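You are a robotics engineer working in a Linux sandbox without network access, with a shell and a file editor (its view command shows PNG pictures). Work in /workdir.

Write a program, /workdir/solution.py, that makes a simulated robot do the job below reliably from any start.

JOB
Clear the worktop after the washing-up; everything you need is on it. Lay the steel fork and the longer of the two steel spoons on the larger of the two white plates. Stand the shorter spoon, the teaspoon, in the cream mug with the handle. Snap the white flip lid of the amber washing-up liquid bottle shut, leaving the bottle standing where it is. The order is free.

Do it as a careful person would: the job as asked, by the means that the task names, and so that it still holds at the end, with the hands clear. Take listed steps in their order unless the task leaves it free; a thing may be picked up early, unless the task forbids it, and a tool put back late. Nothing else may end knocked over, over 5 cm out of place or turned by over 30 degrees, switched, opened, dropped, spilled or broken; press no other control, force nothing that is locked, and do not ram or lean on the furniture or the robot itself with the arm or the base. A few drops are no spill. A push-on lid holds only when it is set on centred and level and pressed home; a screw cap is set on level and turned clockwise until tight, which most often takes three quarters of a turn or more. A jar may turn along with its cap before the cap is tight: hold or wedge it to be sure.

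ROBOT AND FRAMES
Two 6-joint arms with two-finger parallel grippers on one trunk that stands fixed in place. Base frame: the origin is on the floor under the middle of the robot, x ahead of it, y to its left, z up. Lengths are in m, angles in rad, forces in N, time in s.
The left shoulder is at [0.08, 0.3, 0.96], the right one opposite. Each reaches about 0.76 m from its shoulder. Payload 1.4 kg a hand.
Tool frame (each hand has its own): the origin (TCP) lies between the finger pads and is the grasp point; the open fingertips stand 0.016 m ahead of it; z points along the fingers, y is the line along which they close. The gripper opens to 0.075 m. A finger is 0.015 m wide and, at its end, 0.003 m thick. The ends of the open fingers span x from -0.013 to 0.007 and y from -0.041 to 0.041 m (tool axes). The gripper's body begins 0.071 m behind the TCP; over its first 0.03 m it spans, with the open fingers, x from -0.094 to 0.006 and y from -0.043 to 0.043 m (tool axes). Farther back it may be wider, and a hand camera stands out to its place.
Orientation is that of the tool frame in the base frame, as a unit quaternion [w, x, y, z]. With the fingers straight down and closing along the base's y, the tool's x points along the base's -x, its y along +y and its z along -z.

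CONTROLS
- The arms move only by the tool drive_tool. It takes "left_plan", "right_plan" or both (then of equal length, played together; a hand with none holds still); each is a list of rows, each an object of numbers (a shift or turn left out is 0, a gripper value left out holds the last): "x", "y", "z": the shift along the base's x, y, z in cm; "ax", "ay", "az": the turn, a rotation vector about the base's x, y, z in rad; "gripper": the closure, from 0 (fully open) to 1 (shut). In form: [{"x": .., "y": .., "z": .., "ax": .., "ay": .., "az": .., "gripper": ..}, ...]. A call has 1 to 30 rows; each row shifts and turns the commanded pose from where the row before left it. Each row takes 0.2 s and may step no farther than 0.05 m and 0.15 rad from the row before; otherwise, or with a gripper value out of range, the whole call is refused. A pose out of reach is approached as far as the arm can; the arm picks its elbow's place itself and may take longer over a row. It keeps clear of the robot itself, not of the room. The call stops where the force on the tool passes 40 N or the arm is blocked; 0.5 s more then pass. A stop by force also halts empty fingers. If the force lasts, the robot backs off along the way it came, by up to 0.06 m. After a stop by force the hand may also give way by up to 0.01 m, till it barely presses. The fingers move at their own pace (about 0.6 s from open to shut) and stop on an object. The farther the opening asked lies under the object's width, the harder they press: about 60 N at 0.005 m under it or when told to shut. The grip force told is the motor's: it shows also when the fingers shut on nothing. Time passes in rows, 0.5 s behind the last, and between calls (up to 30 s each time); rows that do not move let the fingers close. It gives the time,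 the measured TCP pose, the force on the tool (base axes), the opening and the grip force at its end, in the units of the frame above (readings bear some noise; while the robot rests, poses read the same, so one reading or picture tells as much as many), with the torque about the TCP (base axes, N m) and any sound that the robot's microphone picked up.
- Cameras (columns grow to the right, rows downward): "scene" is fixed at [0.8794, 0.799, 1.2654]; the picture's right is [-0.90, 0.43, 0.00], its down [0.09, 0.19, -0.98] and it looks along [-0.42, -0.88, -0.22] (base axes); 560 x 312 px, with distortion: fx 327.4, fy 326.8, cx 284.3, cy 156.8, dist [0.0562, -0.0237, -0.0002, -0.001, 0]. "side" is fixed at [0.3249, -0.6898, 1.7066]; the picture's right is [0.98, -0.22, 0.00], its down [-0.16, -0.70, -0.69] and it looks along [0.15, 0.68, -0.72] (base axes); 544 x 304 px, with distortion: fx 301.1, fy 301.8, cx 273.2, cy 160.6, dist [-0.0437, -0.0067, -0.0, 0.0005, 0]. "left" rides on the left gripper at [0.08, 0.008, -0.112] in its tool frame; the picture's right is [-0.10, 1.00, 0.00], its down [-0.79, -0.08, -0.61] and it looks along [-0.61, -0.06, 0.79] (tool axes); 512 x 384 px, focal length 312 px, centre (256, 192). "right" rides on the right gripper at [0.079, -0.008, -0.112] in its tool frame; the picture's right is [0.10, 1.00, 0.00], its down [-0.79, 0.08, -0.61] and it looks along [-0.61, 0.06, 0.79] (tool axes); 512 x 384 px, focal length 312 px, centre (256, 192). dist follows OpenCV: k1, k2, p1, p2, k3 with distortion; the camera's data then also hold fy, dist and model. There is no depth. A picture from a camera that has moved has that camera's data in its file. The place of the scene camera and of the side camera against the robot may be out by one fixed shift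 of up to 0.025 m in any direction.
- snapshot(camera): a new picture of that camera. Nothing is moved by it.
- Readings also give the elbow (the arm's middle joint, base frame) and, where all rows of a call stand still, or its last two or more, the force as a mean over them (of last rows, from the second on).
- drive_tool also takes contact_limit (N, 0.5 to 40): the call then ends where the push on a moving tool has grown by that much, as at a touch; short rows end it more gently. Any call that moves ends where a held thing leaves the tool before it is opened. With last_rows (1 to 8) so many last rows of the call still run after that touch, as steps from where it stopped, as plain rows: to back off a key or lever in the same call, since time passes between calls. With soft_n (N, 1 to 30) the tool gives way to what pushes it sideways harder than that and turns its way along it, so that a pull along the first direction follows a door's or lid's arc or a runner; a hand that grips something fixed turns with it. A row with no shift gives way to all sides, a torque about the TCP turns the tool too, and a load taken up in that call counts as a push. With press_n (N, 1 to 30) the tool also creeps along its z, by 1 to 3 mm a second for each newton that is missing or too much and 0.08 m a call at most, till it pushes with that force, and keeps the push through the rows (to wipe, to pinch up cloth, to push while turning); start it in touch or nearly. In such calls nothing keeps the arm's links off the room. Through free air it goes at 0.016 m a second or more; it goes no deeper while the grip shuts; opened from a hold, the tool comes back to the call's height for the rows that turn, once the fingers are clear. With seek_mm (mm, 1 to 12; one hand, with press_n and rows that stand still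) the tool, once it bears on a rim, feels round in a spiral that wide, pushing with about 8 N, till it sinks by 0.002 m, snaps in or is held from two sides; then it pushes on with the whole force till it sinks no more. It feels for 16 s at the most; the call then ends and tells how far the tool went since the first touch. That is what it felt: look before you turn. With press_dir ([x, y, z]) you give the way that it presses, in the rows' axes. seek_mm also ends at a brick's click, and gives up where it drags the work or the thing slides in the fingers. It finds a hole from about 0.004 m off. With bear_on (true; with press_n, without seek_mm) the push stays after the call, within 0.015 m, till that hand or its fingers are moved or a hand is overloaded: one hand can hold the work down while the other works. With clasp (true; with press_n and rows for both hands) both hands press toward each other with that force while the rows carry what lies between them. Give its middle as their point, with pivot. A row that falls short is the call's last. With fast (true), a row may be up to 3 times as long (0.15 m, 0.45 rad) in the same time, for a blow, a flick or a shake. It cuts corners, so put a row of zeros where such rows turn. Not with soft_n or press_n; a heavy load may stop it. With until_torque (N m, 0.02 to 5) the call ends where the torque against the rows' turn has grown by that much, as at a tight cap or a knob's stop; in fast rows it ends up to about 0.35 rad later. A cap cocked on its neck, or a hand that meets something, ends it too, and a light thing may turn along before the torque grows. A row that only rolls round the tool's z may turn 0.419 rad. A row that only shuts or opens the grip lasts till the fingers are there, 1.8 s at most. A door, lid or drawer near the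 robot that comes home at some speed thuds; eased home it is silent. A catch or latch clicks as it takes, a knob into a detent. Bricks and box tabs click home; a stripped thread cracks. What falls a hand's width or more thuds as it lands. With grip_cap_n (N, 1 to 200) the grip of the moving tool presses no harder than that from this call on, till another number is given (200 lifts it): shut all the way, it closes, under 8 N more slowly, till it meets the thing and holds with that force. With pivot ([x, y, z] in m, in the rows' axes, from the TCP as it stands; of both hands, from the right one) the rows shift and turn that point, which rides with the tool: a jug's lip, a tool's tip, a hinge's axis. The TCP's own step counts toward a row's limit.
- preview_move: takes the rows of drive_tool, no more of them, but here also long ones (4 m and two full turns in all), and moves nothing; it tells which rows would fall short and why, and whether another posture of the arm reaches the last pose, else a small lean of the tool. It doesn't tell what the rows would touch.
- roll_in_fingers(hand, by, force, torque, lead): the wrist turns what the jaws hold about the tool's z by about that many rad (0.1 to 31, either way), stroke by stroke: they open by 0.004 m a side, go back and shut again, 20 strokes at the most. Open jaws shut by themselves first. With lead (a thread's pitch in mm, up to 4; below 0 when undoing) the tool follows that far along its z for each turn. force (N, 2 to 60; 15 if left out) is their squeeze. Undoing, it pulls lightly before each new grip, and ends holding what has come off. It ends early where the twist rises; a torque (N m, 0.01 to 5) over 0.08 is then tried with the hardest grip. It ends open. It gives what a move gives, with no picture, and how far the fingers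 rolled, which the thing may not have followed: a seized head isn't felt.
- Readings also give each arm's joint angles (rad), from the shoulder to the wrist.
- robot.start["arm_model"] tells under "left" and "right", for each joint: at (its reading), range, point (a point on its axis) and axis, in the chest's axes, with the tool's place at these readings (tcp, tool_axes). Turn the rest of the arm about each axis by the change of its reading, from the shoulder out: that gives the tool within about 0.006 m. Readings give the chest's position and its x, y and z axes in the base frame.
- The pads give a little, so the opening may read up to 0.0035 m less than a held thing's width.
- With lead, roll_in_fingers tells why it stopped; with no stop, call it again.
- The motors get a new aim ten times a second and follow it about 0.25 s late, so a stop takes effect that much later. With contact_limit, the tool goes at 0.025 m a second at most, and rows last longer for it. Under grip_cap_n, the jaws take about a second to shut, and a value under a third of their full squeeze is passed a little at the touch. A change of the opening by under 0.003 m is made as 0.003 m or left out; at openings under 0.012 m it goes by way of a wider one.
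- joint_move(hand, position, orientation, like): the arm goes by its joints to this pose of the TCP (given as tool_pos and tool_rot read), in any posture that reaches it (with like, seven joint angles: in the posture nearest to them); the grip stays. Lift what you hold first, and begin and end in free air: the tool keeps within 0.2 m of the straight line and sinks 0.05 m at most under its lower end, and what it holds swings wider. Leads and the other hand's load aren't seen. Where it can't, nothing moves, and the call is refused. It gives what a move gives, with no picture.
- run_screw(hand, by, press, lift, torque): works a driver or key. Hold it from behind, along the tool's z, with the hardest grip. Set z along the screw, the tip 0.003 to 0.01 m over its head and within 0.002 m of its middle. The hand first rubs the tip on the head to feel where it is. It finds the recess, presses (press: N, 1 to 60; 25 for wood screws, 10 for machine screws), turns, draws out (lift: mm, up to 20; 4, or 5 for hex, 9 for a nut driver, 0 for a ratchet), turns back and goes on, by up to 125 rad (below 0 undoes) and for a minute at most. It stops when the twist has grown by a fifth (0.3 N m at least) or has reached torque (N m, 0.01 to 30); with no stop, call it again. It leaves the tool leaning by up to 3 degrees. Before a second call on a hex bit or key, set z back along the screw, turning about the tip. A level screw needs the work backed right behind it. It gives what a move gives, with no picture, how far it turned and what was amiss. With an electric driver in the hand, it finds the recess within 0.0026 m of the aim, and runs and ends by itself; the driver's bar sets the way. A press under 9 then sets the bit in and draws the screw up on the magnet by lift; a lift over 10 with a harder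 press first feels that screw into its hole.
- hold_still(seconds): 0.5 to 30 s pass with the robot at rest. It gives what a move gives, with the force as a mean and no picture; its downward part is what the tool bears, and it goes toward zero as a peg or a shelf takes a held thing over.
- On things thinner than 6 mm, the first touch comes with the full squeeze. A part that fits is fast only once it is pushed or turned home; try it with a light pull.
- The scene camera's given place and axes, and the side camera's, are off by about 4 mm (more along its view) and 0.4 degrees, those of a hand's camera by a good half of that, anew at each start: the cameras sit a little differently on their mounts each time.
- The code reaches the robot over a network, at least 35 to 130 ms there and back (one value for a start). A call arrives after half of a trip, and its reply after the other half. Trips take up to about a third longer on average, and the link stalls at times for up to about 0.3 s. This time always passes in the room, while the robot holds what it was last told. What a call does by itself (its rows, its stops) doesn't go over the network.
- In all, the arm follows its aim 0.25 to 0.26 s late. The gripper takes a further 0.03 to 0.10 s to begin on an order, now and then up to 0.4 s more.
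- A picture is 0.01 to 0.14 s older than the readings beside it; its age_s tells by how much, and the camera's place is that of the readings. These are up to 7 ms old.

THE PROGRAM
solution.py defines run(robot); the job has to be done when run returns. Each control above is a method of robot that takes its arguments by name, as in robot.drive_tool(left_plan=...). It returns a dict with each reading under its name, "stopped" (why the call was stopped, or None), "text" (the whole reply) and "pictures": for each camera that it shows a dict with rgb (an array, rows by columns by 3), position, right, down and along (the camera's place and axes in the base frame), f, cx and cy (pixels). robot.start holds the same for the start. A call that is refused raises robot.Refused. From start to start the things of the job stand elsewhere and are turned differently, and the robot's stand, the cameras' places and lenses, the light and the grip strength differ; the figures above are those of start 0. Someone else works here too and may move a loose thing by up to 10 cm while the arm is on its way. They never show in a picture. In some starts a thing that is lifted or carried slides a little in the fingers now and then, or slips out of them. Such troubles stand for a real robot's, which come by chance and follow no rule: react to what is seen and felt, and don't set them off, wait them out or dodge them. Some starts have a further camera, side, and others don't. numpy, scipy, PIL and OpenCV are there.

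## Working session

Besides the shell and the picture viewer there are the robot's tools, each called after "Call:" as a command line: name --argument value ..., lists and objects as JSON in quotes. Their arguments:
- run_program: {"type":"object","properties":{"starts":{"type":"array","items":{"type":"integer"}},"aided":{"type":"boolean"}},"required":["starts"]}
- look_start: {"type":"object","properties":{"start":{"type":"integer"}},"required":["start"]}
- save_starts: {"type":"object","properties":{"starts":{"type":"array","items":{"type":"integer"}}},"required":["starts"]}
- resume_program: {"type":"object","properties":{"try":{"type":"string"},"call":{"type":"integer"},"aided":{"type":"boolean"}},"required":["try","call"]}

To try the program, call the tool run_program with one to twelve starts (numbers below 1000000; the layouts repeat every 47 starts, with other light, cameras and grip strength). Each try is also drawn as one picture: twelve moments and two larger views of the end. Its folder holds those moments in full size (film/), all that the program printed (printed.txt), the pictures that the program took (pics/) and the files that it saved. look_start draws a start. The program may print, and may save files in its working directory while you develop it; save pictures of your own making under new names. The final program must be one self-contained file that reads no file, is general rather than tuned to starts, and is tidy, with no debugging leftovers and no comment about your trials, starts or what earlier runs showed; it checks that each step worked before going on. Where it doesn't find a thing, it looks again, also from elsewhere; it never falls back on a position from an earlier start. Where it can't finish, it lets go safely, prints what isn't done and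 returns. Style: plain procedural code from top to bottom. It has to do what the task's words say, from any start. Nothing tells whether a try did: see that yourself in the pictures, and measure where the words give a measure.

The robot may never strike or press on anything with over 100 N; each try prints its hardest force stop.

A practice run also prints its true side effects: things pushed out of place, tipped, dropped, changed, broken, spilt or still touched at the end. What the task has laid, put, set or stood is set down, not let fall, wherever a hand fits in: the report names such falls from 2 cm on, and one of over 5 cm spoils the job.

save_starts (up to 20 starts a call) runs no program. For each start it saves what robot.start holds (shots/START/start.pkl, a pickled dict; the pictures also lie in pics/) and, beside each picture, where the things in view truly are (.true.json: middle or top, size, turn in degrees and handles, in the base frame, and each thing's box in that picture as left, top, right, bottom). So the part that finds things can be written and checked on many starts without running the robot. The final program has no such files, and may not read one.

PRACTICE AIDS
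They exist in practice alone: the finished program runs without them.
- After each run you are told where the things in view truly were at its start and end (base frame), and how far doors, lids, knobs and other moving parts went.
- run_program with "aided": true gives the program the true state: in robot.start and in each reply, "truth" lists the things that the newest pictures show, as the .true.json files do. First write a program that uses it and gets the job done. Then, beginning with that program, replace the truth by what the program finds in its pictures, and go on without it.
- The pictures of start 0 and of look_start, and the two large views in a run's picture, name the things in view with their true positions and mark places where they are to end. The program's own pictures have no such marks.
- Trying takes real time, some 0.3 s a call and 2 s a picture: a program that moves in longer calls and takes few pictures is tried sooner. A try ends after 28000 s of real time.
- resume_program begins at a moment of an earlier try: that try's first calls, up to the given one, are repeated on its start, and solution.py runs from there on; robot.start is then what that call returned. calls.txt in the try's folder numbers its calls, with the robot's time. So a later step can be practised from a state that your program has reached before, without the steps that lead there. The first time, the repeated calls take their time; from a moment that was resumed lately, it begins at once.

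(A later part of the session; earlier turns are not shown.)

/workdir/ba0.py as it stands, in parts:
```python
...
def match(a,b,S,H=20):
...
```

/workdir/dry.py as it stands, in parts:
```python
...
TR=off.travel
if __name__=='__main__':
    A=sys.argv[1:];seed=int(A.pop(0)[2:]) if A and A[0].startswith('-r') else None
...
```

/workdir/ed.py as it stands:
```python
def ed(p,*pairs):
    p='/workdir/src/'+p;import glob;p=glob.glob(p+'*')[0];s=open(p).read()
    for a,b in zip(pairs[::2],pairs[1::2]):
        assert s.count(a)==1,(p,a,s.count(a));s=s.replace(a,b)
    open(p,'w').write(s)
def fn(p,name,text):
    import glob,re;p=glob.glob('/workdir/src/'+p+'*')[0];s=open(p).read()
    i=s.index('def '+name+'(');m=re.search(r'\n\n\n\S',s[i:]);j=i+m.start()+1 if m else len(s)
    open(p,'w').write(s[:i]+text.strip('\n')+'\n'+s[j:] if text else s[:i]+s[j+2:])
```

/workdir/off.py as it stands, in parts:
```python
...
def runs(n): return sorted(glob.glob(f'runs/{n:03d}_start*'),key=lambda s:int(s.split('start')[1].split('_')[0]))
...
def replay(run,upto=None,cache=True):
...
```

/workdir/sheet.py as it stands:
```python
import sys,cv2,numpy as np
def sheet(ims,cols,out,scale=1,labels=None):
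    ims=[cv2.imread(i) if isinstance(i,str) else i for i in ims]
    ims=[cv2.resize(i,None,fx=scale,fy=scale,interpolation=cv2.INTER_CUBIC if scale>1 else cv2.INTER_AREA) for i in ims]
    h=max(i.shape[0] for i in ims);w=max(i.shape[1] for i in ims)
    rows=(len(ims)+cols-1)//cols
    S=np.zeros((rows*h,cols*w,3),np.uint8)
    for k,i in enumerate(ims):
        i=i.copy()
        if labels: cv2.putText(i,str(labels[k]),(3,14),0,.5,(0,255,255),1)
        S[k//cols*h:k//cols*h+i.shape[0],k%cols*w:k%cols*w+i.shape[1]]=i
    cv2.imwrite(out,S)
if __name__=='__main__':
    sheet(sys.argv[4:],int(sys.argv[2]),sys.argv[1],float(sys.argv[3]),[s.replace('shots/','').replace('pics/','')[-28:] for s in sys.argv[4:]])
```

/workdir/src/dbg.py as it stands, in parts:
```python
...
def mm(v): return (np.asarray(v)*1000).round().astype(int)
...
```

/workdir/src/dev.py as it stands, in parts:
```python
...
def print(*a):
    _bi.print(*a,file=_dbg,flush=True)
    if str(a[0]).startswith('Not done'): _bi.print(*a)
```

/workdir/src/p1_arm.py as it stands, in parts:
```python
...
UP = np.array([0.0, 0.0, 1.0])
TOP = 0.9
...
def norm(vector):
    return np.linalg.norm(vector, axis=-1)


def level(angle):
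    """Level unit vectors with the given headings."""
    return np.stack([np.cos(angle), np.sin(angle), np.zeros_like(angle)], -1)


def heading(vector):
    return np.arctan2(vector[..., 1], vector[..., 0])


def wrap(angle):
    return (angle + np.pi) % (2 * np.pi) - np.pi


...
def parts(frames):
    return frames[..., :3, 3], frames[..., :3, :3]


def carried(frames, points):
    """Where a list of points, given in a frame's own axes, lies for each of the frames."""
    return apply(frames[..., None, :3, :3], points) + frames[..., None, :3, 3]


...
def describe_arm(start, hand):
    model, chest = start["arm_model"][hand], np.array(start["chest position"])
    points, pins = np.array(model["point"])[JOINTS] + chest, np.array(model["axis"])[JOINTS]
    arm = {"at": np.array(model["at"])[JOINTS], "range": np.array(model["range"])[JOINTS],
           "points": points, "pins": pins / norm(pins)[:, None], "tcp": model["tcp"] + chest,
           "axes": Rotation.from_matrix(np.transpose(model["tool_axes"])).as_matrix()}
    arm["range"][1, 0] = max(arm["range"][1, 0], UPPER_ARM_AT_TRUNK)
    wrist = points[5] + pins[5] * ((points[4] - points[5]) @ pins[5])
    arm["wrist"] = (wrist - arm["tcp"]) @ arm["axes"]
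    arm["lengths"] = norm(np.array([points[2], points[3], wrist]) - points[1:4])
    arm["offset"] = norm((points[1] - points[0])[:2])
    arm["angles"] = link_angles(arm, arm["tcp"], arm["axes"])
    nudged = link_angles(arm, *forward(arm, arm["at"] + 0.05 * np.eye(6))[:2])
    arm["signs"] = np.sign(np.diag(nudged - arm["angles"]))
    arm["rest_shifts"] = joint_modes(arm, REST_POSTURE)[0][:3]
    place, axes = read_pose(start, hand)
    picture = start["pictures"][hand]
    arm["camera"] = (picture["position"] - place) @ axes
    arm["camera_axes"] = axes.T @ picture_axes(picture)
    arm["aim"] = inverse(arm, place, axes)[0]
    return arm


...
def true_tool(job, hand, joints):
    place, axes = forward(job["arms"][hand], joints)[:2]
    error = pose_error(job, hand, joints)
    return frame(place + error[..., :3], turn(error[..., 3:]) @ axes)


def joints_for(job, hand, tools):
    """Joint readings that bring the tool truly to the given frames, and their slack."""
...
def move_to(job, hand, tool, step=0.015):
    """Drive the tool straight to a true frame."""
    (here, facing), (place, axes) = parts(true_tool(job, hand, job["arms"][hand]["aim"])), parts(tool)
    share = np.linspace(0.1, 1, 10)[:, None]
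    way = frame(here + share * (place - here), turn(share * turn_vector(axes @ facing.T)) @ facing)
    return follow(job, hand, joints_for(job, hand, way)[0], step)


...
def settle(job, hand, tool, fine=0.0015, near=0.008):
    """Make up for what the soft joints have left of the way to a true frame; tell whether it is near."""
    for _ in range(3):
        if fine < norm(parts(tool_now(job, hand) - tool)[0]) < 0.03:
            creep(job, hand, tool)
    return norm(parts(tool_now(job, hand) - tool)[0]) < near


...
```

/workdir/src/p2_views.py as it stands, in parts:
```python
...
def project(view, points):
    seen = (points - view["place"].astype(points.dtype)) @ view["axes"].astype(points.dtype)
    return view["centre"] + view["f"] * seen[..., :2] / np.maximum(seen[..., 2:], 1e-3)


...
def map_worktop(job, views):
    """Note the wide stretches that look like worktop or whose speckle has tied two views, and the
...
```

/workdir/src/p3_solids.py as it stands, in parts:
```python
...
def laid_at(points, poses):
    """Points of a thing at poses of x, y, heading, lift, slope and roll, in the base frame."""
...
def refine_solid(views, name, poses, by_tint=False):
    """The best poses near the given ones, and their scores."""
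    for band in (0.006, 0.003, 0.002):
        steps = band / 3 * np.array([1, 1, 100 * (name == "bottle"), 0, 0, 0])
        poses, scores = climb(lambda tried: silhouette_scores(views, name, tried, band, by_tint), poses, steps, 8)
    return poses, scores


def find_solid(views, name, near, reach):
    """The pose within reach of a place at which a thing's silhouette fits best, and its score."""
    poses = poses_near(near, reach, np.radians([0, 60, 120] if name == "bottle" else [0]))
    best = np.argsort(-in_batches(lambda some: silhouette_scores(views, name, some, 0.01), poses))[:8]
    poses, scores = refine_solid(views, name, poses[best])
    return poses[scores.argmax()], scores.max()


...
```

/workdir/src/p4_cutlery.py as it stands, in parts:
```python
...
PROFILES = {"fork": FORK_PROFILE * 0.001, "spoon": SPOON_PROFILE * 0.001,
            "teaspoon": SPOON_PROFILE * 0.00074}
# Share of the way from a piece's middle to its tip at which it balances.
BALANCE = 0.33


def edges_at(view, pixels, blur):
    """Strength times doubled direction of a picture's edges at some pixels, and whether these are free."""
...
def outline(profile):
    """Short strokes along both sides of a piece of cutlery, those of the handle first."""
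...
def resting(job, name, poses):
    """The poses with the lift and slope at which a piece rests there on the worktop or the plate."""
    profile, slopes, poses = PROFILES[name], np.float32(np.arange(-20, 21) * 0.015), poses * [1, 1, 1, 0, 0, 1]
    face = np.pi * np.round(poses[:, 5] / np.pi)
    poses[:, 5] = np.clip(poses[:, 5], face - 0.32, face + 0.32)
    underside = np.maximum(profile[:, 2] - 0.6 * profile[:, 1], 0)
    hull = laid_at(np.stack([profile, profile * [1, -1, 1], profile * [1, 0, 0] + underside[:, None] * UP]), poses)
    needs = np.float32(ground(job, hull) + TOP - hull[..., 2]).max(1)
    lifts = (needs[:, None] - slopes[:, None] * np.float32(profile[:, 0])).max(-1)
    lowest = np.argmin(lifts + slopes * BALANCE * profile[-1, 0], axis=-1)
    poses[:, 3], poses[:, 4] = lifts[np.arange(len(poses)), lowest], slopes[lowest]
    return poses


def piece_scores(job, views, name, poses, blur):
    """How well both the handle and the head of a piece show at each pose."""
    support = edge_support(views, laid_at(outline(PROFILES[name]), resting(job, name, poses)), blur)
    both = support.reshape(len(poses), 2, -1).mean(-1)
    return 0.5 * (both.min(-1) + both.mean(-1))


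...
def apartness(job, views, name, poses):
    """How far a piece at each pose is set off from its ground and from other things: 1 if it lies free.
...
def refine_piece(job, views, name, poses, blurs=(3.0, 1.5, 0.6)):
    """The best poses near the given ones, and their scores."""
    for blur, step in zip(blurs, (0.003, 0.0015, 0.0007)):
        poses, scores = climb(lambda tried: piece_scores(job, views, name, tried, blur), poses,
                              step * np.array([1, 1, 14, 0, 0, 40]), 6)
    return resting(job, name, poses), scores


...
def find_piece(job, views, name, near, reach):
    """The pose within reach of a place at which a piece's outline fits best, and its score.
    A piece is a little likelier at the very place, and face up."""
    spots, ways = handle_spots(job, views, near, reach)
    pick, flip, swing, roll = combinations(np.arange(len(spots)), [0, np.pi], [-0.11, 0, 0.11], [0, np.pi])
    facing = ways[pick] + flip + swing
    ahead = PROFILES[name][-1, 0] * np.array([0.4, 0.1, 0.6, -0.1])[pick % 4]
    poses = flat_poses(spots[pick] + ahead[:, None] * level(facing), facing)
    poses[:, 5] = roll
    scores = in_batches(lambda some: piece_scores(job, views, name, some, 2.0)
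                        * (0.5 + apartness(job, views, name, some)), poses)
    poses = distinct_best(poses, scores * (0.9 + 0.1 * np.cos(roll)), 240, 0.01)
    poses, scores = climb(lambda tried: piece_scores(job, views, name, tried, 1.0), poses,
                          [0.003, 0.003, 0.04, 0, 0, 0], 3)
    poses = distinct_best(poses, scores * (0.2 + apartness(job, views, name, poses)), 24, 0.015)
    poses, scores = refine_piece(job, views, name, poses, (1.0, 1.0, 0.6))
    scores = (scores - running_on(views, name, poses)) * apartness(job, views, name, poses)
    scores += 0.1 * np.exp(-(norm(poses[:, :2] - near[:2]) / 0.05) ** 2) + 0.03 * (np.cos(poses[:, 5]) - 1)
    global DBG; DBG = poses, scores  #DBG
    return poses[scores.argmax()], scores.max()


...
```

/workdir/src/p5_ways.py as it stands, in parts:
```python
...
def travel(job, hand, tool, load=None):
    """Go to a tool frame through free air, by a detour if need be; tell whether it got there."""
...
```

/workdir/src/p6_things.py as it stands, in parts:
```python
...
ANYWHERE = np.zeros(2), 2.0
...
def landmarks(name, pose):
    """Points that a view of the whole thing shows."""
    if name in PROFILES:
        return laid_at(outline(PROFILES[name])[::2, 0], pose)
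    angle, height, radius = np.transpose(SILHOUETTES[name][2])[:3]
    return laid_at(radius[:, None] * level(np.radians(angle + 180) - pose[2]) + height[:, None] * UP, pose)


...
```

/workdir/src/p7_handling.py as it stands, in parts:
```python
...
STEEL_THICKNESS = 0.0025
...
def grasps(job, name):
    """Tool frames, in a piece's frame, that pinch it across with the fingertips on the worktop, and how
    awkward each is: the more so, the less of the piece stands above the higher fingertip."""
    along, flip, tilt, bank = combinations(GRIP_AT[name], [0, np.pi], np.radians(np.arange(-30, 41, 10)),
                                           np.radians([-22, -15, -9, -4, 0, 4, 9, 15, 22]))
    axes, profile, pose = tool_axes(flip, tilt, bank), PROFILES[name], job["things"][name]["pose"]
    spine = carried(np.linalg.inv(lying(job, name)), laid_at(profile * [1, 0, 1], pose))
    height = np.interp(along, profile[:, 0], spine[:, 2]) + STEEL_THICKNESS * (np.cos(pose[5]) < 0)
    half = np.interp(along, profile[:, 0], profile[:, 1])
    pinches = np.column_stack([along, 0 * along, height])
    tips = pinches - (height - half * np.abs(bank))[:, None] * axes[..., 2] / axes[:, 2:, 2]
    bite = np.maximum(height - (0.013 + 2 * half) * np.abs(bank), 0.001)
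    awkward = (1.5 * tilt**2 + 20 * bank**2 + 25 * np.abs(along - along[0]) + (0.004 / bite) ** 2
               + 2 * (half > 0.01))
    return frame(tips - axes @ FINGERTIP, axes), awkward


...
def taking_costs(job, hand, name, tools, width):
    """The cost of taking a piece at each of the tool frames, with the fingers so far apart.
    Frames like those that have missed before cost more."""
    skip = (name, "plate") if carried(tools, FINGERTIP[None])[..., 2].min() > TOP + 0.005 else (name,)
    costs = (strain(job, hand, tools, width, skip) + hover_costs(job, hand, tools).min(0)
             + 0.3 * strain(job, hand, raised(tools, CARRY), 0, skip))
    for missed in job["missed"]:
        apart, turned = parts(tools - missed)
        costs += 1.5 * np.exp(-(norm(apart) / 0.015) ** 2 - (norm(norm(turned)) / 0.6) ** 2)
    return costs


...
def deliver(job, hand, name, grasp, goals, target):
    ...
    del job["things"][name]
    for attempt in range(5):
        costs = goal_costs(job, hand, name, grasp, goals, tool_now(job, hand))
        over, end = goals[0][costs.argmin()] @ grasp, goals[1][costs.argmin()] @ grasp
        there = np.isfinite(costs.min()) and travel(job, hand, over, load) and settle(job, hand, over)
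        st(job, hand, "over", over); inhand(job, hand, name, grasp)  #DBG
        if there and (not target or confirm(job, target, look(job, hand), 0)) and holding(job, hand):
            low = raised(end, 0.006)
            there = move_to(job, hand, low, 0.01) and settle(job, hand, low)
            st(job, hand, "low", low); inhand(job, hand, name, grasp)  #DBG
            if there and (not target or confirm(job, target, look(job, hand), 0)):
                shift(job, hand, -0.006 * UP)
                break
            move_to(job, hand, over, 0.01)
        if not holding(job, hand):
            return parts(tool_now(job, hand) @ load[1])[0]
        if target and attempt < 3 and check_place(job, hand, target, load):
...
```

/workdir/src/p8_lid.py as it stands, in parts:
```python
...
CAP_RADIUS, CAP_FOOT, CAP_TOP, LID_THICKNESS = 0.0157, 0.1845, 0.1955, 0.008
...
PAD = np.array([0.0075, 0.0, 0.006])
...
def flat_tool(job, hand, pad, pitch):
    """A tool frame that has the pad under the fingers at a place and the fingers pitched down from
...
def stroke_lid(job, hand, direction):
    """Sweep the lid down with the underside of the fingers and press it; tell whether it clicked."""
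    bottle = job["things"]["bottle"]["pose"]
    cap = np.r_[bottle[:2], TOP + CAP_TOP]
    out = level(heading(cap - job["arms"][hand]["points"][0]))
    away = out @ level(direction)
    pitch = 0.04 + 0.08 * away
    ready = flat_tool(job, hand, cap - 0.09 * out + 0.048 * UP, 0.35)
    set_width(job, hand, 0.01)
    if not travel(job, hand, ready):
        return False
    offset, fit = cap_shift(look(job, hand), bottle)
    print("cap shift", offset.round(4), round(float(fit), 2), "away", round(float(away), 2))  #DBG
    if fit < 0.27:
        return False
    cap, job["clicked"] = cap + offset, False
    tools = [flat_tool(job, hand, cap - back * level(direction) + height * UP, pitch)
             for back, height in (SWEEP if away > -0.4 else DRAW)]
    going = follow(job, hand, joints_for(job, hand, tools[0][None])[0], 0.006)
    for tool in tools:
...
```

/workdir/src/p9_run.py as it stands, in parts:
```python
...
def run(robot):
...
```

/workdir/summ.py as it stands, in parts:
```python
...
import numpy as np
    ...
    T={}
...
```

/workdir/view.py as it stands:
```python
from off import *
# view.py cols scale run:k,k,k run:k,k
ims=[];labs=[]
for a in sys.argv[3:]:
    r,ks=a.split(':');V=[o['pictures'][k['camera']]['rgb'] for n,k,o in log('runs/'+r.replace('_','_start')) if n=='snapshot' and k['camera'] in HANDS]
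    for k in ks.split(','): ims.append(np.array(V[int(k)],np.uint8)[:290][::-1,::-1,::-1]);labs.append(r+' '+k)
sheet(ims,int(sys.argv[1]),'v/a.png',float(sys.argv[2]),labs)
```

```bash
cd /workdir; python anom.py 16 | sed -n '/start24/,/start6/p' | cut -c1-130; for s in 6 11; do echo "#### $s"; grep -E "^(==|##|note|Not|in mug)|MISSED|lifted|down|drawn|!!" runs/016_start$s/dbg.txt | tail -n +8 | sed -E 's/ +/ /g; s/err \[[^]]*\] \[[^]]*\]//' | cut -c1-110 | head -42; done
```

```text
## 016_start24
  cap shift [ 0. -0.001 -0.001] 0.15 away 1.0
  cap shift [-0. 0.001 -0.004] 0.14 away 1.0
  lid [12. 70.] 0.48 26
  cap shift [ 0. -0.001 -0.003] 0.16 away 1.0
  lid [12. 70.] 0.46 31
  cap shift [-0. 0.001 -0.01 ] 0.11 away 1.0
  lid [12. 70.] 0.48 36
== fork left B t30 b0 s4 plate
  inhand [-9 -4 -1] 2 0.0
  inhand [-9 -4 0] 5 4.0
== teaspoon right H t30 b-4 s-32 mug
  in mug 0.31 [ 0.54 -0.495 1.017] 58
  lid [12. 70.] 0.45 64
  cap shift [ 0.001 -0.002 -0.01 ] 0.11 away 1.0
  lid [12. 70.] 0.47 69
  cap shift [ 0. -0.001 0.004] 0.11 away 1.0
  lid [12. 70.] 0.47 74
  lid [66. 0.] 0.49 79
## 016_start25
== fork left H t20 b0 s-14 plate
  !!call 84 stopped in row 8 (left hand): the held thing left the tool; the commanded pose is now the measured one None
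  MISSED c84 tipz 40 err [-2 0 40] [-0.1 0.8 -0.1] F [-1. 0. -3.] w 0.0 35.2
  == fork left H t10 b0 s-13 plate
== teaspoon right B t-10 b4 s-17 mug
  inhand [ 5 0 -2] 79 75.0
## 016_start26
== fork left B t30 b-9 s4 plate
  confirm fork v21 [0 1 0] seen 0.89 score 0.02
  note fork [0.448 0.192 1.952 0. 0. 0.176] 0.52 v22+3 truth [0.452, 0.179, 0.911] 112.0 0
  == fork left B t30 b-9 s4 plate
  confirm fork v26 [ 0 1 -10] seen 1.0 score 0.35
  inhand [-14 3 6] 1 1.0
  inhand [-15 0 4] 1 0.0
  inhand [-14 0 3] 5 3.0
== spoon left H t20 b-9 s-10 plate
  !!call 143 stopped in row 7 (left hand): the held thing left the tool; the commanded pose is now the measured one None
  MISSED c143 tipz 41 err [-2 -1 41] [-0.2 0.1 -0.5] F [-0. 0. -1.] w 0.0 43.2
  == spoon left H t30 b-15 s24 plate
  inhand [9 3 6] 77 0.0
  inhand [9 4 4] 77 1.0
  inhand [8 3 5] 77 1.0
## 016_start28
  == teaspoon right H t-20 b4 s11 None
  confirm teaspoon v36 [ 0 0 10] seen 0.65 score 0.0
  MISSED c168 tipz 20 err [-2 -6 20] [ 0. -0.5 -0.1] F [-0. -0. 2.] w 0.0228 0.1
  == teaspoon right H t0 b4 s-12 None
  == teaspoon right B t-10 b0 s-17 mug
## 016_start29
== teaspoon right H t30 b0 s-32 mug
  confirm mug v35 [ 8 -1 0] seen 1.0 score 0.87
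## 016_start30
  note bottle [0.732 0.023 2.694 0. 0. 0. ] 0.32 v0+12
== spoon left H t0 b4 s-8 plate
  confirm plate v31 [0 0 0] seen 0.19 score 0.26
  confirm plate v34 [0 0 0] seen 0.23 score 0.39
## 016_start6
#### 6
## FLIP fork 3.6969895101442627
 down c42 tipz 4  F [-8. 2. 2.] w 0.0258 0.1
 lifted c45 tipz 32  F [-1. -0. -3.] w 0.0067 52.0
note fork [ 0.573 0.208 1.043 -0.006 0.09 3.114] 0.75 v14+3 truth [0.57, 0.209, 0.902] 60.0 175
== fork left H t40 b-9 s51 plate
 down c78 tipz 8  F [-4. -0. 2.] w 0.0431 0.4
 lifted c81 tipz 48  F [-4. 1. -2.] w 0.0235 52.1
note fork [0.569 0.186 0.523 0.001 0.015 0.32 ] 0.23 v26+3 truth [0.593, 0.202, 0.909] 29.0 99
note fork [ 0.45 0.238 1.734 -0. 0. 0.092] 0.27 v26+4 truth [0.593, 0.202, 0.909] 29.0 99
note fork [ 0.448 0.252 1.72 -0. 0. -0.12 ] 0.22 v26+5 truth [0.593, 0.202, 0.909] 29.0 99
note fork [ 0.605 -0.587 1.579 -0.004 0.09 2.902] 0.43 v31+12 truth [0.593, 0.202, 0.909] 29.0 99
note fork [ 0.608 -0.579 1.679 0. 0. 0.152] 0.26 v43+3 truth [0.593, 0.202, 0.909] 29.0 99
note fork [ 0.608 -0.569 1.672 0. 0. 0.18 ] 0.2 v43+4 truth [0.593, 0.202, 0.909] 29.0 99
note fork [ 0.609 -0.603 1.67 0. 0. 0.152] 0.21 v43+5 truth [0.593, 0.202, 0.909] 29.0 99
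note fork [ 0.616 -0.496 1.594 -0.003 0.09 2.822] 0.36 v31+29 truth [0.593, 0.202, 0.909] 29.0 99
note fork [ 0.617 -0.508 1.586 -0.003 0.09 2.822] 0.51 v60+3 truth [0.593, 0.202, 0.909] 29.0 99
== fork right H t-10 b-22 s-10 plate
 down c247 tipz 8  F [-9. 2. -1.] w 0.026 0.1
 MISSED c248 tipz 7  F [2. 1. 0.] w 0.0 39.6
note fork [ 0.61 -0.526 -1.665 0. 0. -0.18 ] 0.25 v65+3 truth [0.593, 0.202, 0.909] 29.0 99
note fork [ 0.611 -0.519 -1.595 -0.003 0.09 2.822] 0.28 v65+4 truth [0.593, 0.202, 0.909] 29.0 99
note fork [ 0.609 -0.512 -1.676 -0. 0. -0.144] 0.22 v65+5 truth [0.593, 0.202, 0.909] 29.0 99
note fork [ 0.615 -0.594 1.585 -0.005 0.09 2.99 ] 0.41 v70+12 truth [0.593, 0.202, 0.909] 29.0 99
note fork [ 0.617 -0.498 1.615 -0.005 0.09 3.022] 0.36 v82+3 truth [0.593, 0.202, 0.909] 29.0 99
note fork [ 0.616 -0.468 4.765 -0.004 0.09 3.41 ] 0.29 v82+4 truth [0.593, 0.202, 0.909] 29.0 99
note fork [ 0.618 -0.49 1.61 -0.006 0.09 3.086] 0.33 v82+5 truth [0.593, 0.202, 0.909] 29.0 99
note fork [ 0.616 -0.608 1.549 -0.003 0.09 2.822] 0.4 v70+29 truth [0.593, 0.202, 0.909] 29.0 99
note fork [ 0.617 -0.616 1.569 -0.003 0.09 2.822] 0.51 v99+3 truth [0.593, 0.202, 0.909] 29.0 99
== fork right H t-20 b-22 s81 None
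 down c345 tipz 13  F [-7. 2. 0.] w 0.042 0.0
 MISSED c346 tipz 11  F [-4. 1. 0.] w 0.0 36.8
note fork [ 0.617 -0.481 4.756 -0.003 0.09 3.462] 0.39 v104+3 truth [0.593, 0.202, 0.909] 29.0 99
== fork right B t-20 b-22 s46 plate
note fork [ 0.617 -0.492 -1.524 -0.003 0.09 3.462] 0.47 v108+3 truth [0.593, 0.202, 0.909] 29.0 99
== fork right B t-20 b-22 s46 plate
 down c378 tipz 13  F [-12. 5. 2.] w 0.0431 0.5
 MISSED c379 tipz 6  F [-4. 2. 1.] w 0.0 40.0
note fork [ 0.617 -0.495 -1.518 -0.003 0.09 3.462] 0.45 v113+3 truth [0.593, 0.202, 0.909] 29.0 99
== fork right B t-20 b-22 s46 plate
 down c400 tipz 13  F [-11. 4. 0.] w 0.0428 0.1
 MISSED c401 tipz 8  F [-7. 2. 0.] w 0.0 31.0
note fork [ 0.616 -0.491 -1.509 -0.003 0.09 3.462] 0.42 v118+3 truth [0.593, 0.202, 0.909] 29.0 99
#### 11
 !!call 71 None click
== NO PLAN fork
note fork [ 0.523 0.299 -1.567 -0. 0. -0.004] 0.82 v21+3 truth [0.525, 0.301, 0.911] -90.0 0
== spoon left B t20 b-4 s-11 plate
 down c103 tipz 0  F [-0. -1. 3.] w 0.0255 0.1
 lifted c106 tipz 44  F [-4. -0. -2.] w 0.0075 54.0
note spoon [ 0.5 0.089 3.716 0.013 -0.075 -0.12 ] 0.9 v28+3 truth [0.5, 0.09, 0.921] -148.0 5
== teaspoon right B t10 b0 s-28 mug
 MISSED c142 tipz 19  F [-5. -2. -2.] w 0.0255 0.1
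note teaspoon [ 0.518 -0.176 3.149 -0. 0. 0.268] 0.8 v34+3 truth [0.516, -0.177, 0.907] -179.0 18
== teaspoon right B t20 b0 s-13 None
 down c163 tipz 4  F [-7. -2. 4.] w 0.024 0.0
 lifted c166 tipz 48  F [-7. -2. -4.] w 0.006 53.8
note teaspoon [ 0.429 -0.125 2.12 -0. 0. 0.24 ] 0.91 v39+3 truth [0.427, -0.125, 0.907] 122.0 18
== teaspoon right B t-10 b4 s-18 mug
 down c201 tipz 6  F [ 4. -0. 3.] w 0.0245 0.1
 lifted c204 tipz 43  F [-4. -1. -2.] w 0.0018 53.8
in mug 0.37 [ 0.449 -0.352 1.017] 50
== fork left B t10 b-15 s49 plate
 down c238 tipz 5  F [ 3. -1. 7.] w 0.043 0.4
 MISSED c239 tipz 2  F [-2. 0. 2.] w 0.0 29.4
note fork [ 0.534 0.3 -1.491 0. 0. 0. ] 0.94 v53+3 truth [0.535, 0.301, 0.911] -86.0 0
== fork left H t10 b15 s47 plate
 down c260 tipz 5  F [-1. 1. 3.] w 0.0425 0.0
 MISSED c261 tipz 4  F [-0. 0. 2.] w 0.0 37.2
note fork [ 0.548 0.304 -1.377 -0. 0. 0.028] 0.94 v58+3 truth [0.548, 0.305, 0.911] -79.0 0
== fork left B t-0 b-15 s46 plate
 down c282 tipz 4  F [-1. 0. 2.] w 0.043 0.0
 MISSED c283 tipz 2  F [-1. -1. 3.] w 0.0 41.3
note fork [ 0.557 0.308 -1.315 -0. 0. 0.028] 0.93 v63+3 truth [0.557, 0.309, 0.911] -75.0 0
== fork left H t10 b15 s47 plate
 down c304 tipz 5  F [-1. 0. 2.] w 0.043 0.1
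 MISSED c305 tipz 2  F [-2. 0. 2.] w 0.0 42.2
note fork [ 0.572 0.316 -1.256 0. 0. 0. ] 0.94 v68+3 truth [0.572, 0.316, 0.911] -72.0 0
== fork left B t-0 b-15 s46 plate
 down c326 tipz 4  F [-1. -1. 2.] w 0.0428 0.0
 MISSED c327 tipz 0  F [-1. -0. 2.] w 0.0 41.0
note fork [ 0.583 0.322 -1.134 -0. 0. 0.028] 0.93 v73+3 truth [0.583, 0.323, 0.911] -65.0 0
== fork left H t20 b15 s44 plate
 down c348 tipz 6  F [0. 1. 3.] w 0.0428 0.1
 MISSED c349 tipz 5  F [-0. 1. 2.] w 0.0 41.9
note fork [ 0.584 0.323 -1.119 0. 0. 0. ] 0.94 v78+3 truth [0.584, 0.324, 0.911] -64.0 0
```

```bash
cd /workdir && sed -n '/== fork left H t40 b-9 s51/,/v26+3/p' runs/016_start6/dbg.txt | cut -c1-140; grep -E "cap shift|^lid|truth lid" runs/016_start24/dbg.txt | tail -7; python view.py 3 0.9 016_24:16,21,74,14,15 016_30:31
```

```text
== fork left H t40 b-9 s51 plate
  hover c69 tipz 64 err [-3 -2  5] [-0.3  0.1 -0.6] F [ 0. -1.  0.] w 0.0 40.3
  confirm fork v17 [-2  0  0] seen 0.64 score 0.44
  confirm fork v18 [1 3 0] seen 0.71 score 0.42
  near c77 tipz 14 err [ 1  1 -3] [ 0.   0.2 -0.1] F [11. -4.  2.] w 0.0431 0.1
  down c78 tipz 8 err [ 1 -1  6] [ 0.1 -0.3 -0.5] F [-4. -0.  2.] w 0.0431 0.4
  lifted c81 tipz 48 err [-1  0  1] [ 0.2  0.6 -0.5] F [-4.  1. -2.] w 0.0235 52.1
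    inhand [ 0  3 -4] 175 1.0
  over c84 tipz 47 err [-1  0  0] [ 0.2 -0.1 -0.3] F [-6.  4. -2.] w 0.0235 51.9
    inhand [ 2  4 -6] 175 0.0
  confirm plate v19 [1 2 0] seen 0.31 score 0.44
  low c91 tipz 29 err [ 4 -5  9] [-1.5 -1.3 -0.1] F [-3.  1.  6.] w 0.0235 52.2
    inhand [ 3  2 -7] 174 2.0
  confirm plate v20 [0 0 0] seen 1.0 score 0.68
  over c100 tipz 43 err [ 0  1 -4] [0.3 0.2 0.3] F [-0. -2.  0.] w 0.0232 51.8
    inhand [ 2  1 -8] 173 0.0
  confirm plate v21 [-1 -3  0] seen 0.33 score 0.61
  low c107 tipz 29 err [ 2 -3  9] [-1.2 -1.4 -0. ] F [ 1. -4.  8.] w 0.0232 51.6
    inhand [ 3  0 -7] 174 2.0
  confirm plate v22 [ 0 -1  0] seen 0.94 score 0.63
  over c115 tipz 47 err [ 1 -1  0] [-0.  -0.4  0. ] F [ 1. -0.  1.] w 0.0232 51.9
    inhand [ 4  4 -9] 171 0.0
  confirm plate v23 [0 0 0] seen 0.31 score 0.54
  low c122 tipz 29 err [ 3 -4  9] [-1.5 -1.3 -0.2] F [ 1. -3.  6.] w 0.0232 52.3
    inhand [ 3  1 -7] 174 2.0
  confirm plate v24 [0 0 0] seen 0.94 score 0.6
  over c130 tipz 47 err [ 0 -1  0] [ 0.  0. -0.] F [-5.  5. -2.] w 0.0232 52.4
    inhand [ 3  4 -8] 172 0.0
  confirm plate v25 [0 0 0] seen 0.31 score 0.61
  low c137 tipz 29 err [ 3 -4  9] [-1.5 -1.  -0.1] F [-2.  0.  6.] w 0.0232 51.6
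    inhand [ 3  2 -7] 174 2.0
  over c144 tipz 45 err [-1  1 -2] [ 0.  -0.2  0. ] F [-5.  1. -3.] w 0.0232 51.6
    inhand [-5  5 -9] 172 0.0
  low c150 tipz 13 err [ 6 -2  5] [-0.6 -1.4 -0.3] F [ 3. -1.  6.] w 0.0232 52.4
    inhand [ 0  1 -3] 172 2.0
  end c152 tipz 11 err [ 6 -3  9] [-0.6 -1.6 -0.2] F [ 4. -1.  8.] w 0.0232 51.9
note fork [0.569 0.186 0.523 0.001 0.015 0.32 ] 0.23 v26+3 truth [0.593, 0.202, 0.909] 29.0 99
   truth lid 10.0 70.0 cap err [1 3]
cap shift [ 0.    -0.001  0.004] 0.11 away 1.0
lid [12. 70.] 0.47 74
   truth lid 10.0 70.0 cap err [1 3]
cap shift [ 0.001 -0.004  0.001] 0.59 away 1.0
lid [66.  0.] 0.49 79
   truth lid 10.0 -0.0 cap err [1 3]
```

View /workdir/v/a.png

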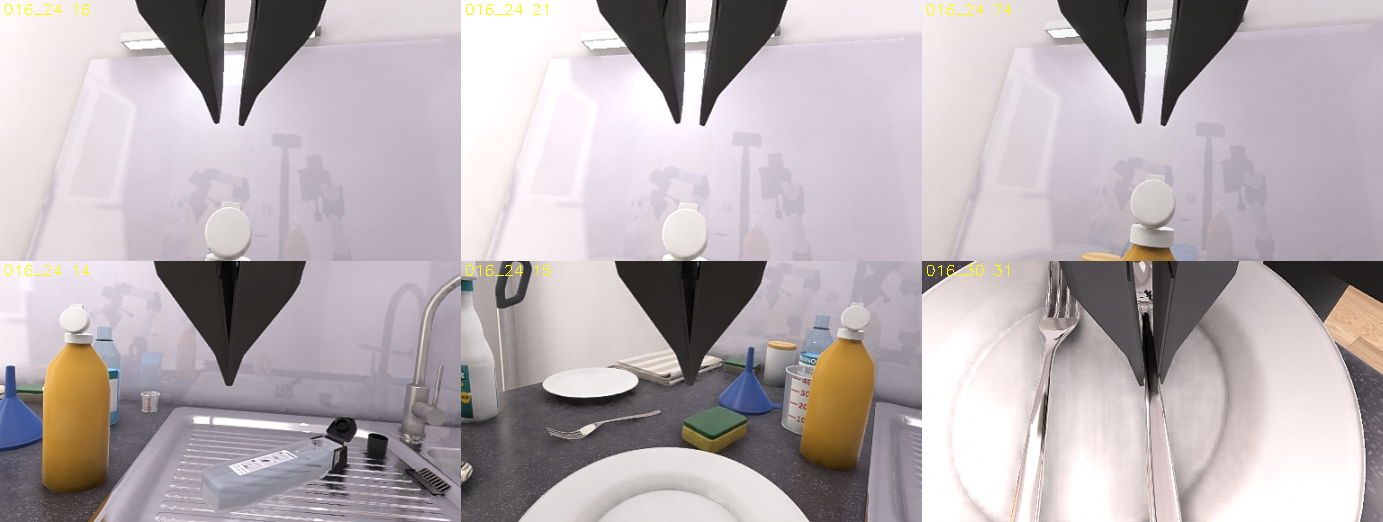

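```bash
cd /workdir && export OMP_NUM_THREADS=1 OPENBLAS_NUM_THREADS=1; cat > t34.py <<'E'
from off import *
def one(run):
    job=replay(run,17);V=job['views'];b=find_solid(V[:16],'bottle',*ANYWHERE)[0];b=refine_solid(V[:16],'bottle',b[None],True)[0][0]
    v=V[16];h=v['hand'];cap=np.r_[b[:2],TOP+CAP_TOP];out=level(heading(cap-job['arms'][h]['points'][0]));t=true_tool(job,h,v['joints'])
    def d(t):
        p=carried(t,PAD[None])[0]-cap;m=dict(v,place=job['arms'][h]['camera'],axes=job['arms'][h]['camera_axes'])
        return f"{mm(p@out)} {mm(p[2])} p{np.degrees(np.arcsin(-t[2,2])):.0f} sl{joints_for(job,h,t)[1]:.2f} row{project(m,carried(np.linalg.inv(t),(cap-.0235*UP)[None]))[0,1]:.0f}"
    return f"{run[5:]} real {d(t)} | old {d(flat_tool(job,h,cap-.09*out+.048*UP,.35))} | new {d(flat_tool(job,h,cap-.12*out+.042*UP,.43))} | press {d(flat_tool(job,h,cap+.008*UP,.08))}"
from multiprocessing import Pool
for o in Pool(2).imap(one,['runs/'+a.replace('_','_start') for a in sys.argv[1:]]): print(o,flush=True)
E
python t34.py 016_24 016_26 016_29 016_30 015_19 015_20 014_18 016_25; grep -h "confirm plate" runs/01[1-6]*/dbg.txt | awk '{s=$(NF-2);c=$NF; if(s>=0.15&&s<0.6&&c<0.45) print s,c}' | sort | tr '\n' ';'; grep -h "confirm plate" runs/01[1-6]*/dbg.txt | wc -l
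```

```text
016_start24 real -91 57 p17 sl0.10 row-6 | old -92 48 p18 sl0.08 row17 | new -120 42 p25 sl0.09 row54 | press 0 8 p1 sl0.09 row87
016_start26 real -95 52 p20 sl0.27 row13 | old -90 48 p20 sl0.26 row20 | new -120 42 p25 sl0.31 row53 | press 0 8 p5 sl0.29 row85
016_start29 real -92 50 p20 sl0.18 row17 | old -90 48 p20 sl0.17 row21 | new -120 42 p25 sl0.23 row54 | press 0 8 p5 sl0.20 row86
016_start30 real -96 52 p19 sl0.12 row14 | old -91 48 p19 sl0.08 row19 | new -120 42 p25 sl0.14 row54 | press 0 8 p3 sl0.08 row86
015_start19 real -93 51 p20 sl0.35 row16 | old -90 48 p20 sl0.35 row22 | new -120 42 p25 sl0.38 row55 | press 0 8 p5 sl0.37 row86
015_start20 real -271 -38 p34 sl0.45 row195 | old -111 48 p6 sl0.08 row-21 | new -140 42 p14 sl0.08 row22 | press 0 8 p5 sl-0.03 row86
014_start18 real -96 46 p20 sl0.12 row26 | old -91 48 p20 sl0.08 row21 | new -120 42 p25 sl0.15 row54 | press 0 8 p4 sl0.09 row86
016_start25 real -91 53 p20 sl0.48 row11 | old -90 48 p20 sl0.49 row22 | new -120 42 p25 sl0.51 row54 | press 0 8 p5 sl0.53 row86
0.17 0.33;0.19 0.26;0.22 0.2;0.23 0.39;0.25 0.43;0.28 0.01;0.28 0.02;0.28 0.04;0.28 0.39;0.31 0.0;0.31 0.01;0.31 0.01;0.31 0.01;0.31 0.02;0.31 0.03;0.31 0.04;0.31 0.07;0.31 0.07;0.31 0.09;0.31 0.1;0.31 0.12;0.31 0.28;0.31 0.29;0.31 0.29;0.31 0.3;0.31 0.44;0.33 0.08;0.33 0.17;0.33 0.19;0.33 0.24;0.33 0.24;0.33 0.34;0.34 0.08;0.36 0.14;0.36 0.33;0.37 0.4;0.39 -0.0;0.39 -0.0;0.39 -0.0;0.39 0.0;0.39 0.01;0.39 0.01;0.39 0.03;0.39 0.03;0.39 0.04;0.39 0.04;0.39 0.04;0.39 0.05;0.39 0.05;0.39 0.06;0.39 0.07;0.39 0.07;0.39 0.07;0.39 0.08;0.39 0.09;0.39 0.09;0.39 0.09;0.39 0.09;0.39 0.09;0.39 0.09;0.39 0.1;0.39 0.1;0.39 0.11;0.39 0.12;0.39 0.12;0.39 0.12;0.39 0.13;0.39 0.13;0.39 0.13;0.39 0.13;0.39 0.14;0.39 0.15;0.39 0.15;0.39 0.15;0.39 0.16;0.39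 0.16;0.39 0.16;0.39 0.18;0.39 0.19;0.39 0.19;0.39 0.19;0.39 0.23;0.39 0.23;0.39 0.25;0.39 0.27;0.39 0.28;0.39 0.35;0.39 0.4;0.39 0.41;0.41 0.08;0.44 0.3;0.44 0.43;0.44 0.44;314
```

```bash
cd /workdir && python - <<'E'
from ed import *
ed('p4','''    face = np.pi * np.round(poses[:, 5] / np.pi)
    poses[:, 5] = np.clip(poses[:, 5], face - 0.32, face + 0.32)
''','''    rolls = np.array(ROLLS[name])
    side = rolls[np.abs(poses[:, 5:] - rolls).argmin(-1)]
    rocking = np.where(side == 0, 0.32, 0.1)
    poses[:, 5] = np.clip(poses[:, 5], side - rocking, side + rocking)
''','''BALANCE = 0.33
''','''BALANCE = 0.33
# How each piece can be rolled at rest: face up, face down, or the fork on either edge.
ROLLS = {"fork": [0, np.pi, -1.73, 1.73], "spoon": [0, np.pi], "teaspoon": [0, np.pi]}
''','[-0.11, 0, 0.11], [0, np.pi])','[-0.11, 0, 0.11], ROLLS[name])',
'scores * (0.9 + 0.1 * np.cos(roll)), 240','scores * np.where(roll == 0, 1, 0.8), 240',
' + 0.03 * (np.cos(poses[:, 5]) - 1)',' - 0.1 * (np.abs(poses[:, 5]) > 1)')
ed('p7','''    height = np.interp(along, profile[:, 0], spine[:, 2]) + STEEL_THICKNESS * (np.cos(pose[5]) < 0)
    half = np.interp(along, profile[:, 0], profile[:, 1])
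    pinches = np.column_stack([along, 0 * along, height])
''','''    half, aside, height = (np.interp(along, profile[:, 0], column) for column in (profile[:, 1], *spine.T[1:]))
    height += STEEL_THICKNESS * (abs(pose[5]) > 1)
    pinches = np.column_stack([along, aside, height])
''','''    for missed in job["missed"]:
        apart, turned = parts(tools - missed)
        costs += 1.5 * np.exp(-(norm(apart) / 0.015) ** 2 - (norm(norm(turned)) / 0.6) ** 2)
    return costs
''','''    apart, turned = parts(tools - np.reshape(job["missed"], (-1, 1, 4, 4)))
    return costs + 0.3 * np.exp(-(norm(apart) / 0.015) ** 2 - (norm(norm(turned)) / 0.6) ** 2).sum(0) ** 2
''','move_to(job, hand, low, 0.01) and settle(job, hand, low)','move_to(job, hand, low, 0.01) and settle(job, hand, low, near=0.014)')
ed('p8','cap - 0.09 * out + 0.048 * UP, 0.35)','cap - 0.12 * out + 0.042 * UP, 0.43)',
'''    if not travel(job, hand, ready):
        return False
''','''    if not (travel(job, hand, ready) and settle(job, hand, ready, 0.012, 0.03)):
        return False
''')
ed('p6','''"""Points that a view of the whole thing shows."""''','''"""Points that a view of the whole thing, with its outline, shows."""''',
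'return laid_at(radius[:, None] * level(','return laid_at(1.13 * radius[:, None] * level(')
E
cat > t35.py <<'E'
# re-do all find_again piece searches of runs with the current code
from off import *
import re
def one(run):
    job=replay(run,int(os.environ.get('UPTO',70)));V=job['views'];job['things']={};map_worktop(job,V[:12]);o=run[5:].replace('start','')+':'
    for l in open(run+'/dbg.txt'):
        m=re.match(r'note (\w+) \[(.*?)\] ([-\d.]+) v(\d+)\+(\d+)(?: truth (\[.*?\]) (\S+) (\S+))?',l)
        if not m: continue
        n,p,s,a,c=m[1],np.array(m[2].split(),float),float(m[3]),int(m[4]),int(m[5])
        if a+c>len(V): break
        if n in PROFILES and c==3 and m[6]:
            t=np.array(eval(m[6]));job['things'].pop(n,None)
            q,r=find_piece(job,V[a:a+c],n,t[:2]+.02,.22);e=norm(q[:2]-t[:2]);d=abs(np.degrees(wrap(q[2]-np.radians(float(m[7])))));rl=abs(abs(np.degrees(q[5]))-float(m[8]))
            o+=f" {n[0]}{'P' if t[2]>.916 else ''}{'' if float(m[8])<30 else 'R'+m[8]} {'BAD' if e>.012 or d>8 or rl>40 else ''}{mm(e)}({mm(norm(p[:2]-t[:2]))}) {r:.2f}({s:.2f}){f' d{d:.0f} r{rl:.0f}' if d>8 or rl>40 else ''} |"
        if s>.38 or n not in PROFILES: job['things'][n]={'pose':p}
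    return o
if __name__=='__main__':
  from multiprocessing import Pool
  R=sum((runs(int(a)) if a.isdigit() else ['runs/'+a.replace('_','_start')] for a in sys.argv[1:]),[])
  for o in Pool(2).imap(one,R): print(o,flush=True)
E
export OMP_NUM_THREADS=1 OPENBLAS_NUM_THREADS=1; timeout 570 python t35.py 16 015_6 015_19 015_20 015_21 015_22 014_13
```

```text
016_6: fR175 4(3) 0.78(0.75) | fR99 4(29) 0.26(0.23) | fR99 BAD1031(781) 0.00(0.26) d34 r97 | fR99 BAD1018(710) 0.00(0.51) d55 r99 | fR99 BAD1069(728) 0.00(0.25) d170 r90 |
016_11: f 2(3) 0.79(0.82) | sP 2(1) 0.89(0.90) | t 3(2) 0.86(0.80) | t 2(2) 0.89(0.91) | f 2(1) 0.92(0.94) | f 1(1) 0.92(0.94) | f 1(1) 0.91(0.93) |
016_24: fP 3(2) 0.68(0.68) | sP 2(7) 0.66(0.66) |
016_25: f 1(1) 0.93(0.95) | fP 2(1) 0.74(0.78) | sP 1(3) 0.73(0.73) |
016_26: f BAD13(14) 0.57(0.52) | fP 2(1) 0.73(0.74) | s 3(3) 0.91(0.93) | sP 3(5) 0.60(0.60) | fP 2(2) 0.60(0.69) | sP 3(3) 0.74(0.77) |
016_28: fP 4(4) 0.87(0.88) | sP 3(3) 0.70(0.70) | t 1(1) 0.87(0.80) | t 1(1) 0.81(0.84) |
016_29: fP 2(2) 0.77(0.74) | sP 3(2) 0.63(0.65) | fP 3(1) 0.75(0.74) | sP 3(2) 0.63(0.64) |
016_30: fP 3(4) 0.83(0.87) | sP 2(2) 0.70(0.73) |
015_6: fR175 5(4) 0.78(0.75) | fPR174 7(6) 0.72(0.79) | sP 6(8) 0.79(0.80) | tR176 4(5) 0.71(0.68) | tR176 4(6) 0.74(0.73) | tR176 4(6) 0.73(0.72) | tR176 4(5) 0.72(0.70) | tR176 4(6) 0.74(0.74) | tR176 4(6) 0.73(0.72) | tR176 5(6) 0.74(0.73) |
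015_19: fP 4(21) 0.40(0.43) | s 3(3) 0.83(0.78) | sP 5(1) 0.60(0.59) | fP 3(5) 0.52(0.54) | sP 5(10) 0.60(0.55) |
015_20: f 2(5) 0.84(0.86) | f 7(7) 0.72(0.63) | f 1(1) 0.85(0.87) | fP 3(3) 0.65(0.68) | sP 5(4) 0.48(0.50) | t 1(1) 0.85(0.88) | fP 1(2) 0.59(0.69) | sP 6(5) 0.52(0.55) |
015_21: f 2(3) 0.91(0.86) | fP BAD24(1) 0.50(0.60) | sP 1(1) 0.65(0.67) | fP 1(1) 0.50(0.53) | sP 3(3) 0.46(0.48) |
015_22: fP 4(3) 0.82(0.84) | sP 2(2) 0.68(0.71) | fP 5(7) 0.53(0.58) | sP 3(3) 0.58(0.62) |
014_13: f 1(1) 0.90(0.84) | f 1(1) 0.92(0.94) | f 2(2) 0.88(0.90) | f 1(1) 0.88(0.91) | fR175 2(1) 0.77(0.80) | fR175 2(2) 0.76(0.79) | fR175 3(2) 0.75(0.82) | s 1(1) 0.86(0.88) | sP 4(6) 0.86(0.80) |
```

```bash
cd /workdir && export OMP_NUM_THREADS=1 OPENBLAS_NUM_THREADS=1; grep -h "^note fork" runs/015_start21/dbg.txt | cut -c1-120; cat > t36.py <<'E'
from off import *
import off
ims=[]
for run,a,t,roll in (('016_start26',22,[.452,.179,112],0),('015_start21',29,[.515,-.05,-156],0),('016_start6',26,[.593,.202,29],1.73)):
    job=replay('runs/'+run,70);V=job['views'][a:a+3];job['things']={};map_worktop(job,job['views'][:12]);job['things']['plate']={'pose':find_solid(job['views'][:12],'plate',*ANYWHERE)[0]}
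    q,r=find_piece(job,V,'fork',np.array(t[:2])+.02,.22);P,S=off.DBG
    tp,ts=refine_piece(job,V,'fork',np.array([[t[0],t[1],np.radians(t[2]),0,0,s*roll] for s in(1,-1)]),(1.,1.,.6));k=ts.argmax()
    print(run,q,round(float(r),2),piece_scores(job,V,'fork',q[None],.6),apartness(job,V,'fork',q[None]),'| true',tp[k],ts[k],apartness(job,V,'fork',tp)[k])
    for v in V:
        im=cv2.resize(v['rgb'][:,:,::-1].copy(),None,fx=3,fy=3,interpolation=cv2.INTER_CUBIC);px=project(v,laid_at(outline(PROFILES['fork']),q))*3+1
        for x,y in px: cv2.circle(im,tuple(int(u) for u in x),2,(0,0,255),-1)
        c=px.reshape(-1,2).mean(0).astype(int);im=cv2.copyMakeBorder(im,600,600,600,600,cv2.BORDER_CONSTANT)[c[1]+330:c[1]+870,c[0]+150:c[0]+1050];ims.append(cv2.resize(im,(450,270),interpolation=cv2.INTER_AREA))
cv2.imwrite('v/a.png',np.vstack([np.hstack(ims[i:i+3]) for i in (0,3,6)]))
E
python t36.py
```

```text
note fork [ 0.564  0.286  4.661 -0.     0.     0.032] 0.71 v0+12 truth [0.571, 0.288, 0.911] -93.0 0
note fork [ 0.6    0.227 -1.614 -0.     0.     0.028] 0.86 v22+3 truth [0.602, 0.229, 0.911] -93.0 0
note fork [ 0.514 -0.05   3.537  0.014 -0.06  -0.148] 0.6 v29+3 truth [0.515, -0.05, 0.923] -156.0 5
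note fork [ 0.515 -0.051  3.58   0.014 -0.075  0.124] 0.53 v48+3 truth [0.515, -0.05, 0.923] -156.0 5
016_start26 [ 0.446  0.192  1.976 -0.     0.    -0.124] 0.55 [0.477] [1.] | true [ 0.445  0.184  1.913  0.01  -0.15   0.212] 0.4623285 1.0
015_start21 [ 0.508 -0.051  3.533  0.014 -0.045 -0.088] 0.6 [0.418] [1.284] | true [ 0.513 -0.049 -2.734  0.014 -0.075 -0.064] 0.4727383 0.7734769
016_start6 [ 0.448  0.192 -1.657  0.001  0.     0.24 ] 0.47 [0.473] [1.] | true [ 0.596  0.2    0.466  0.001  0.045 -1.83 ] 0.6363473 0.4171364
```

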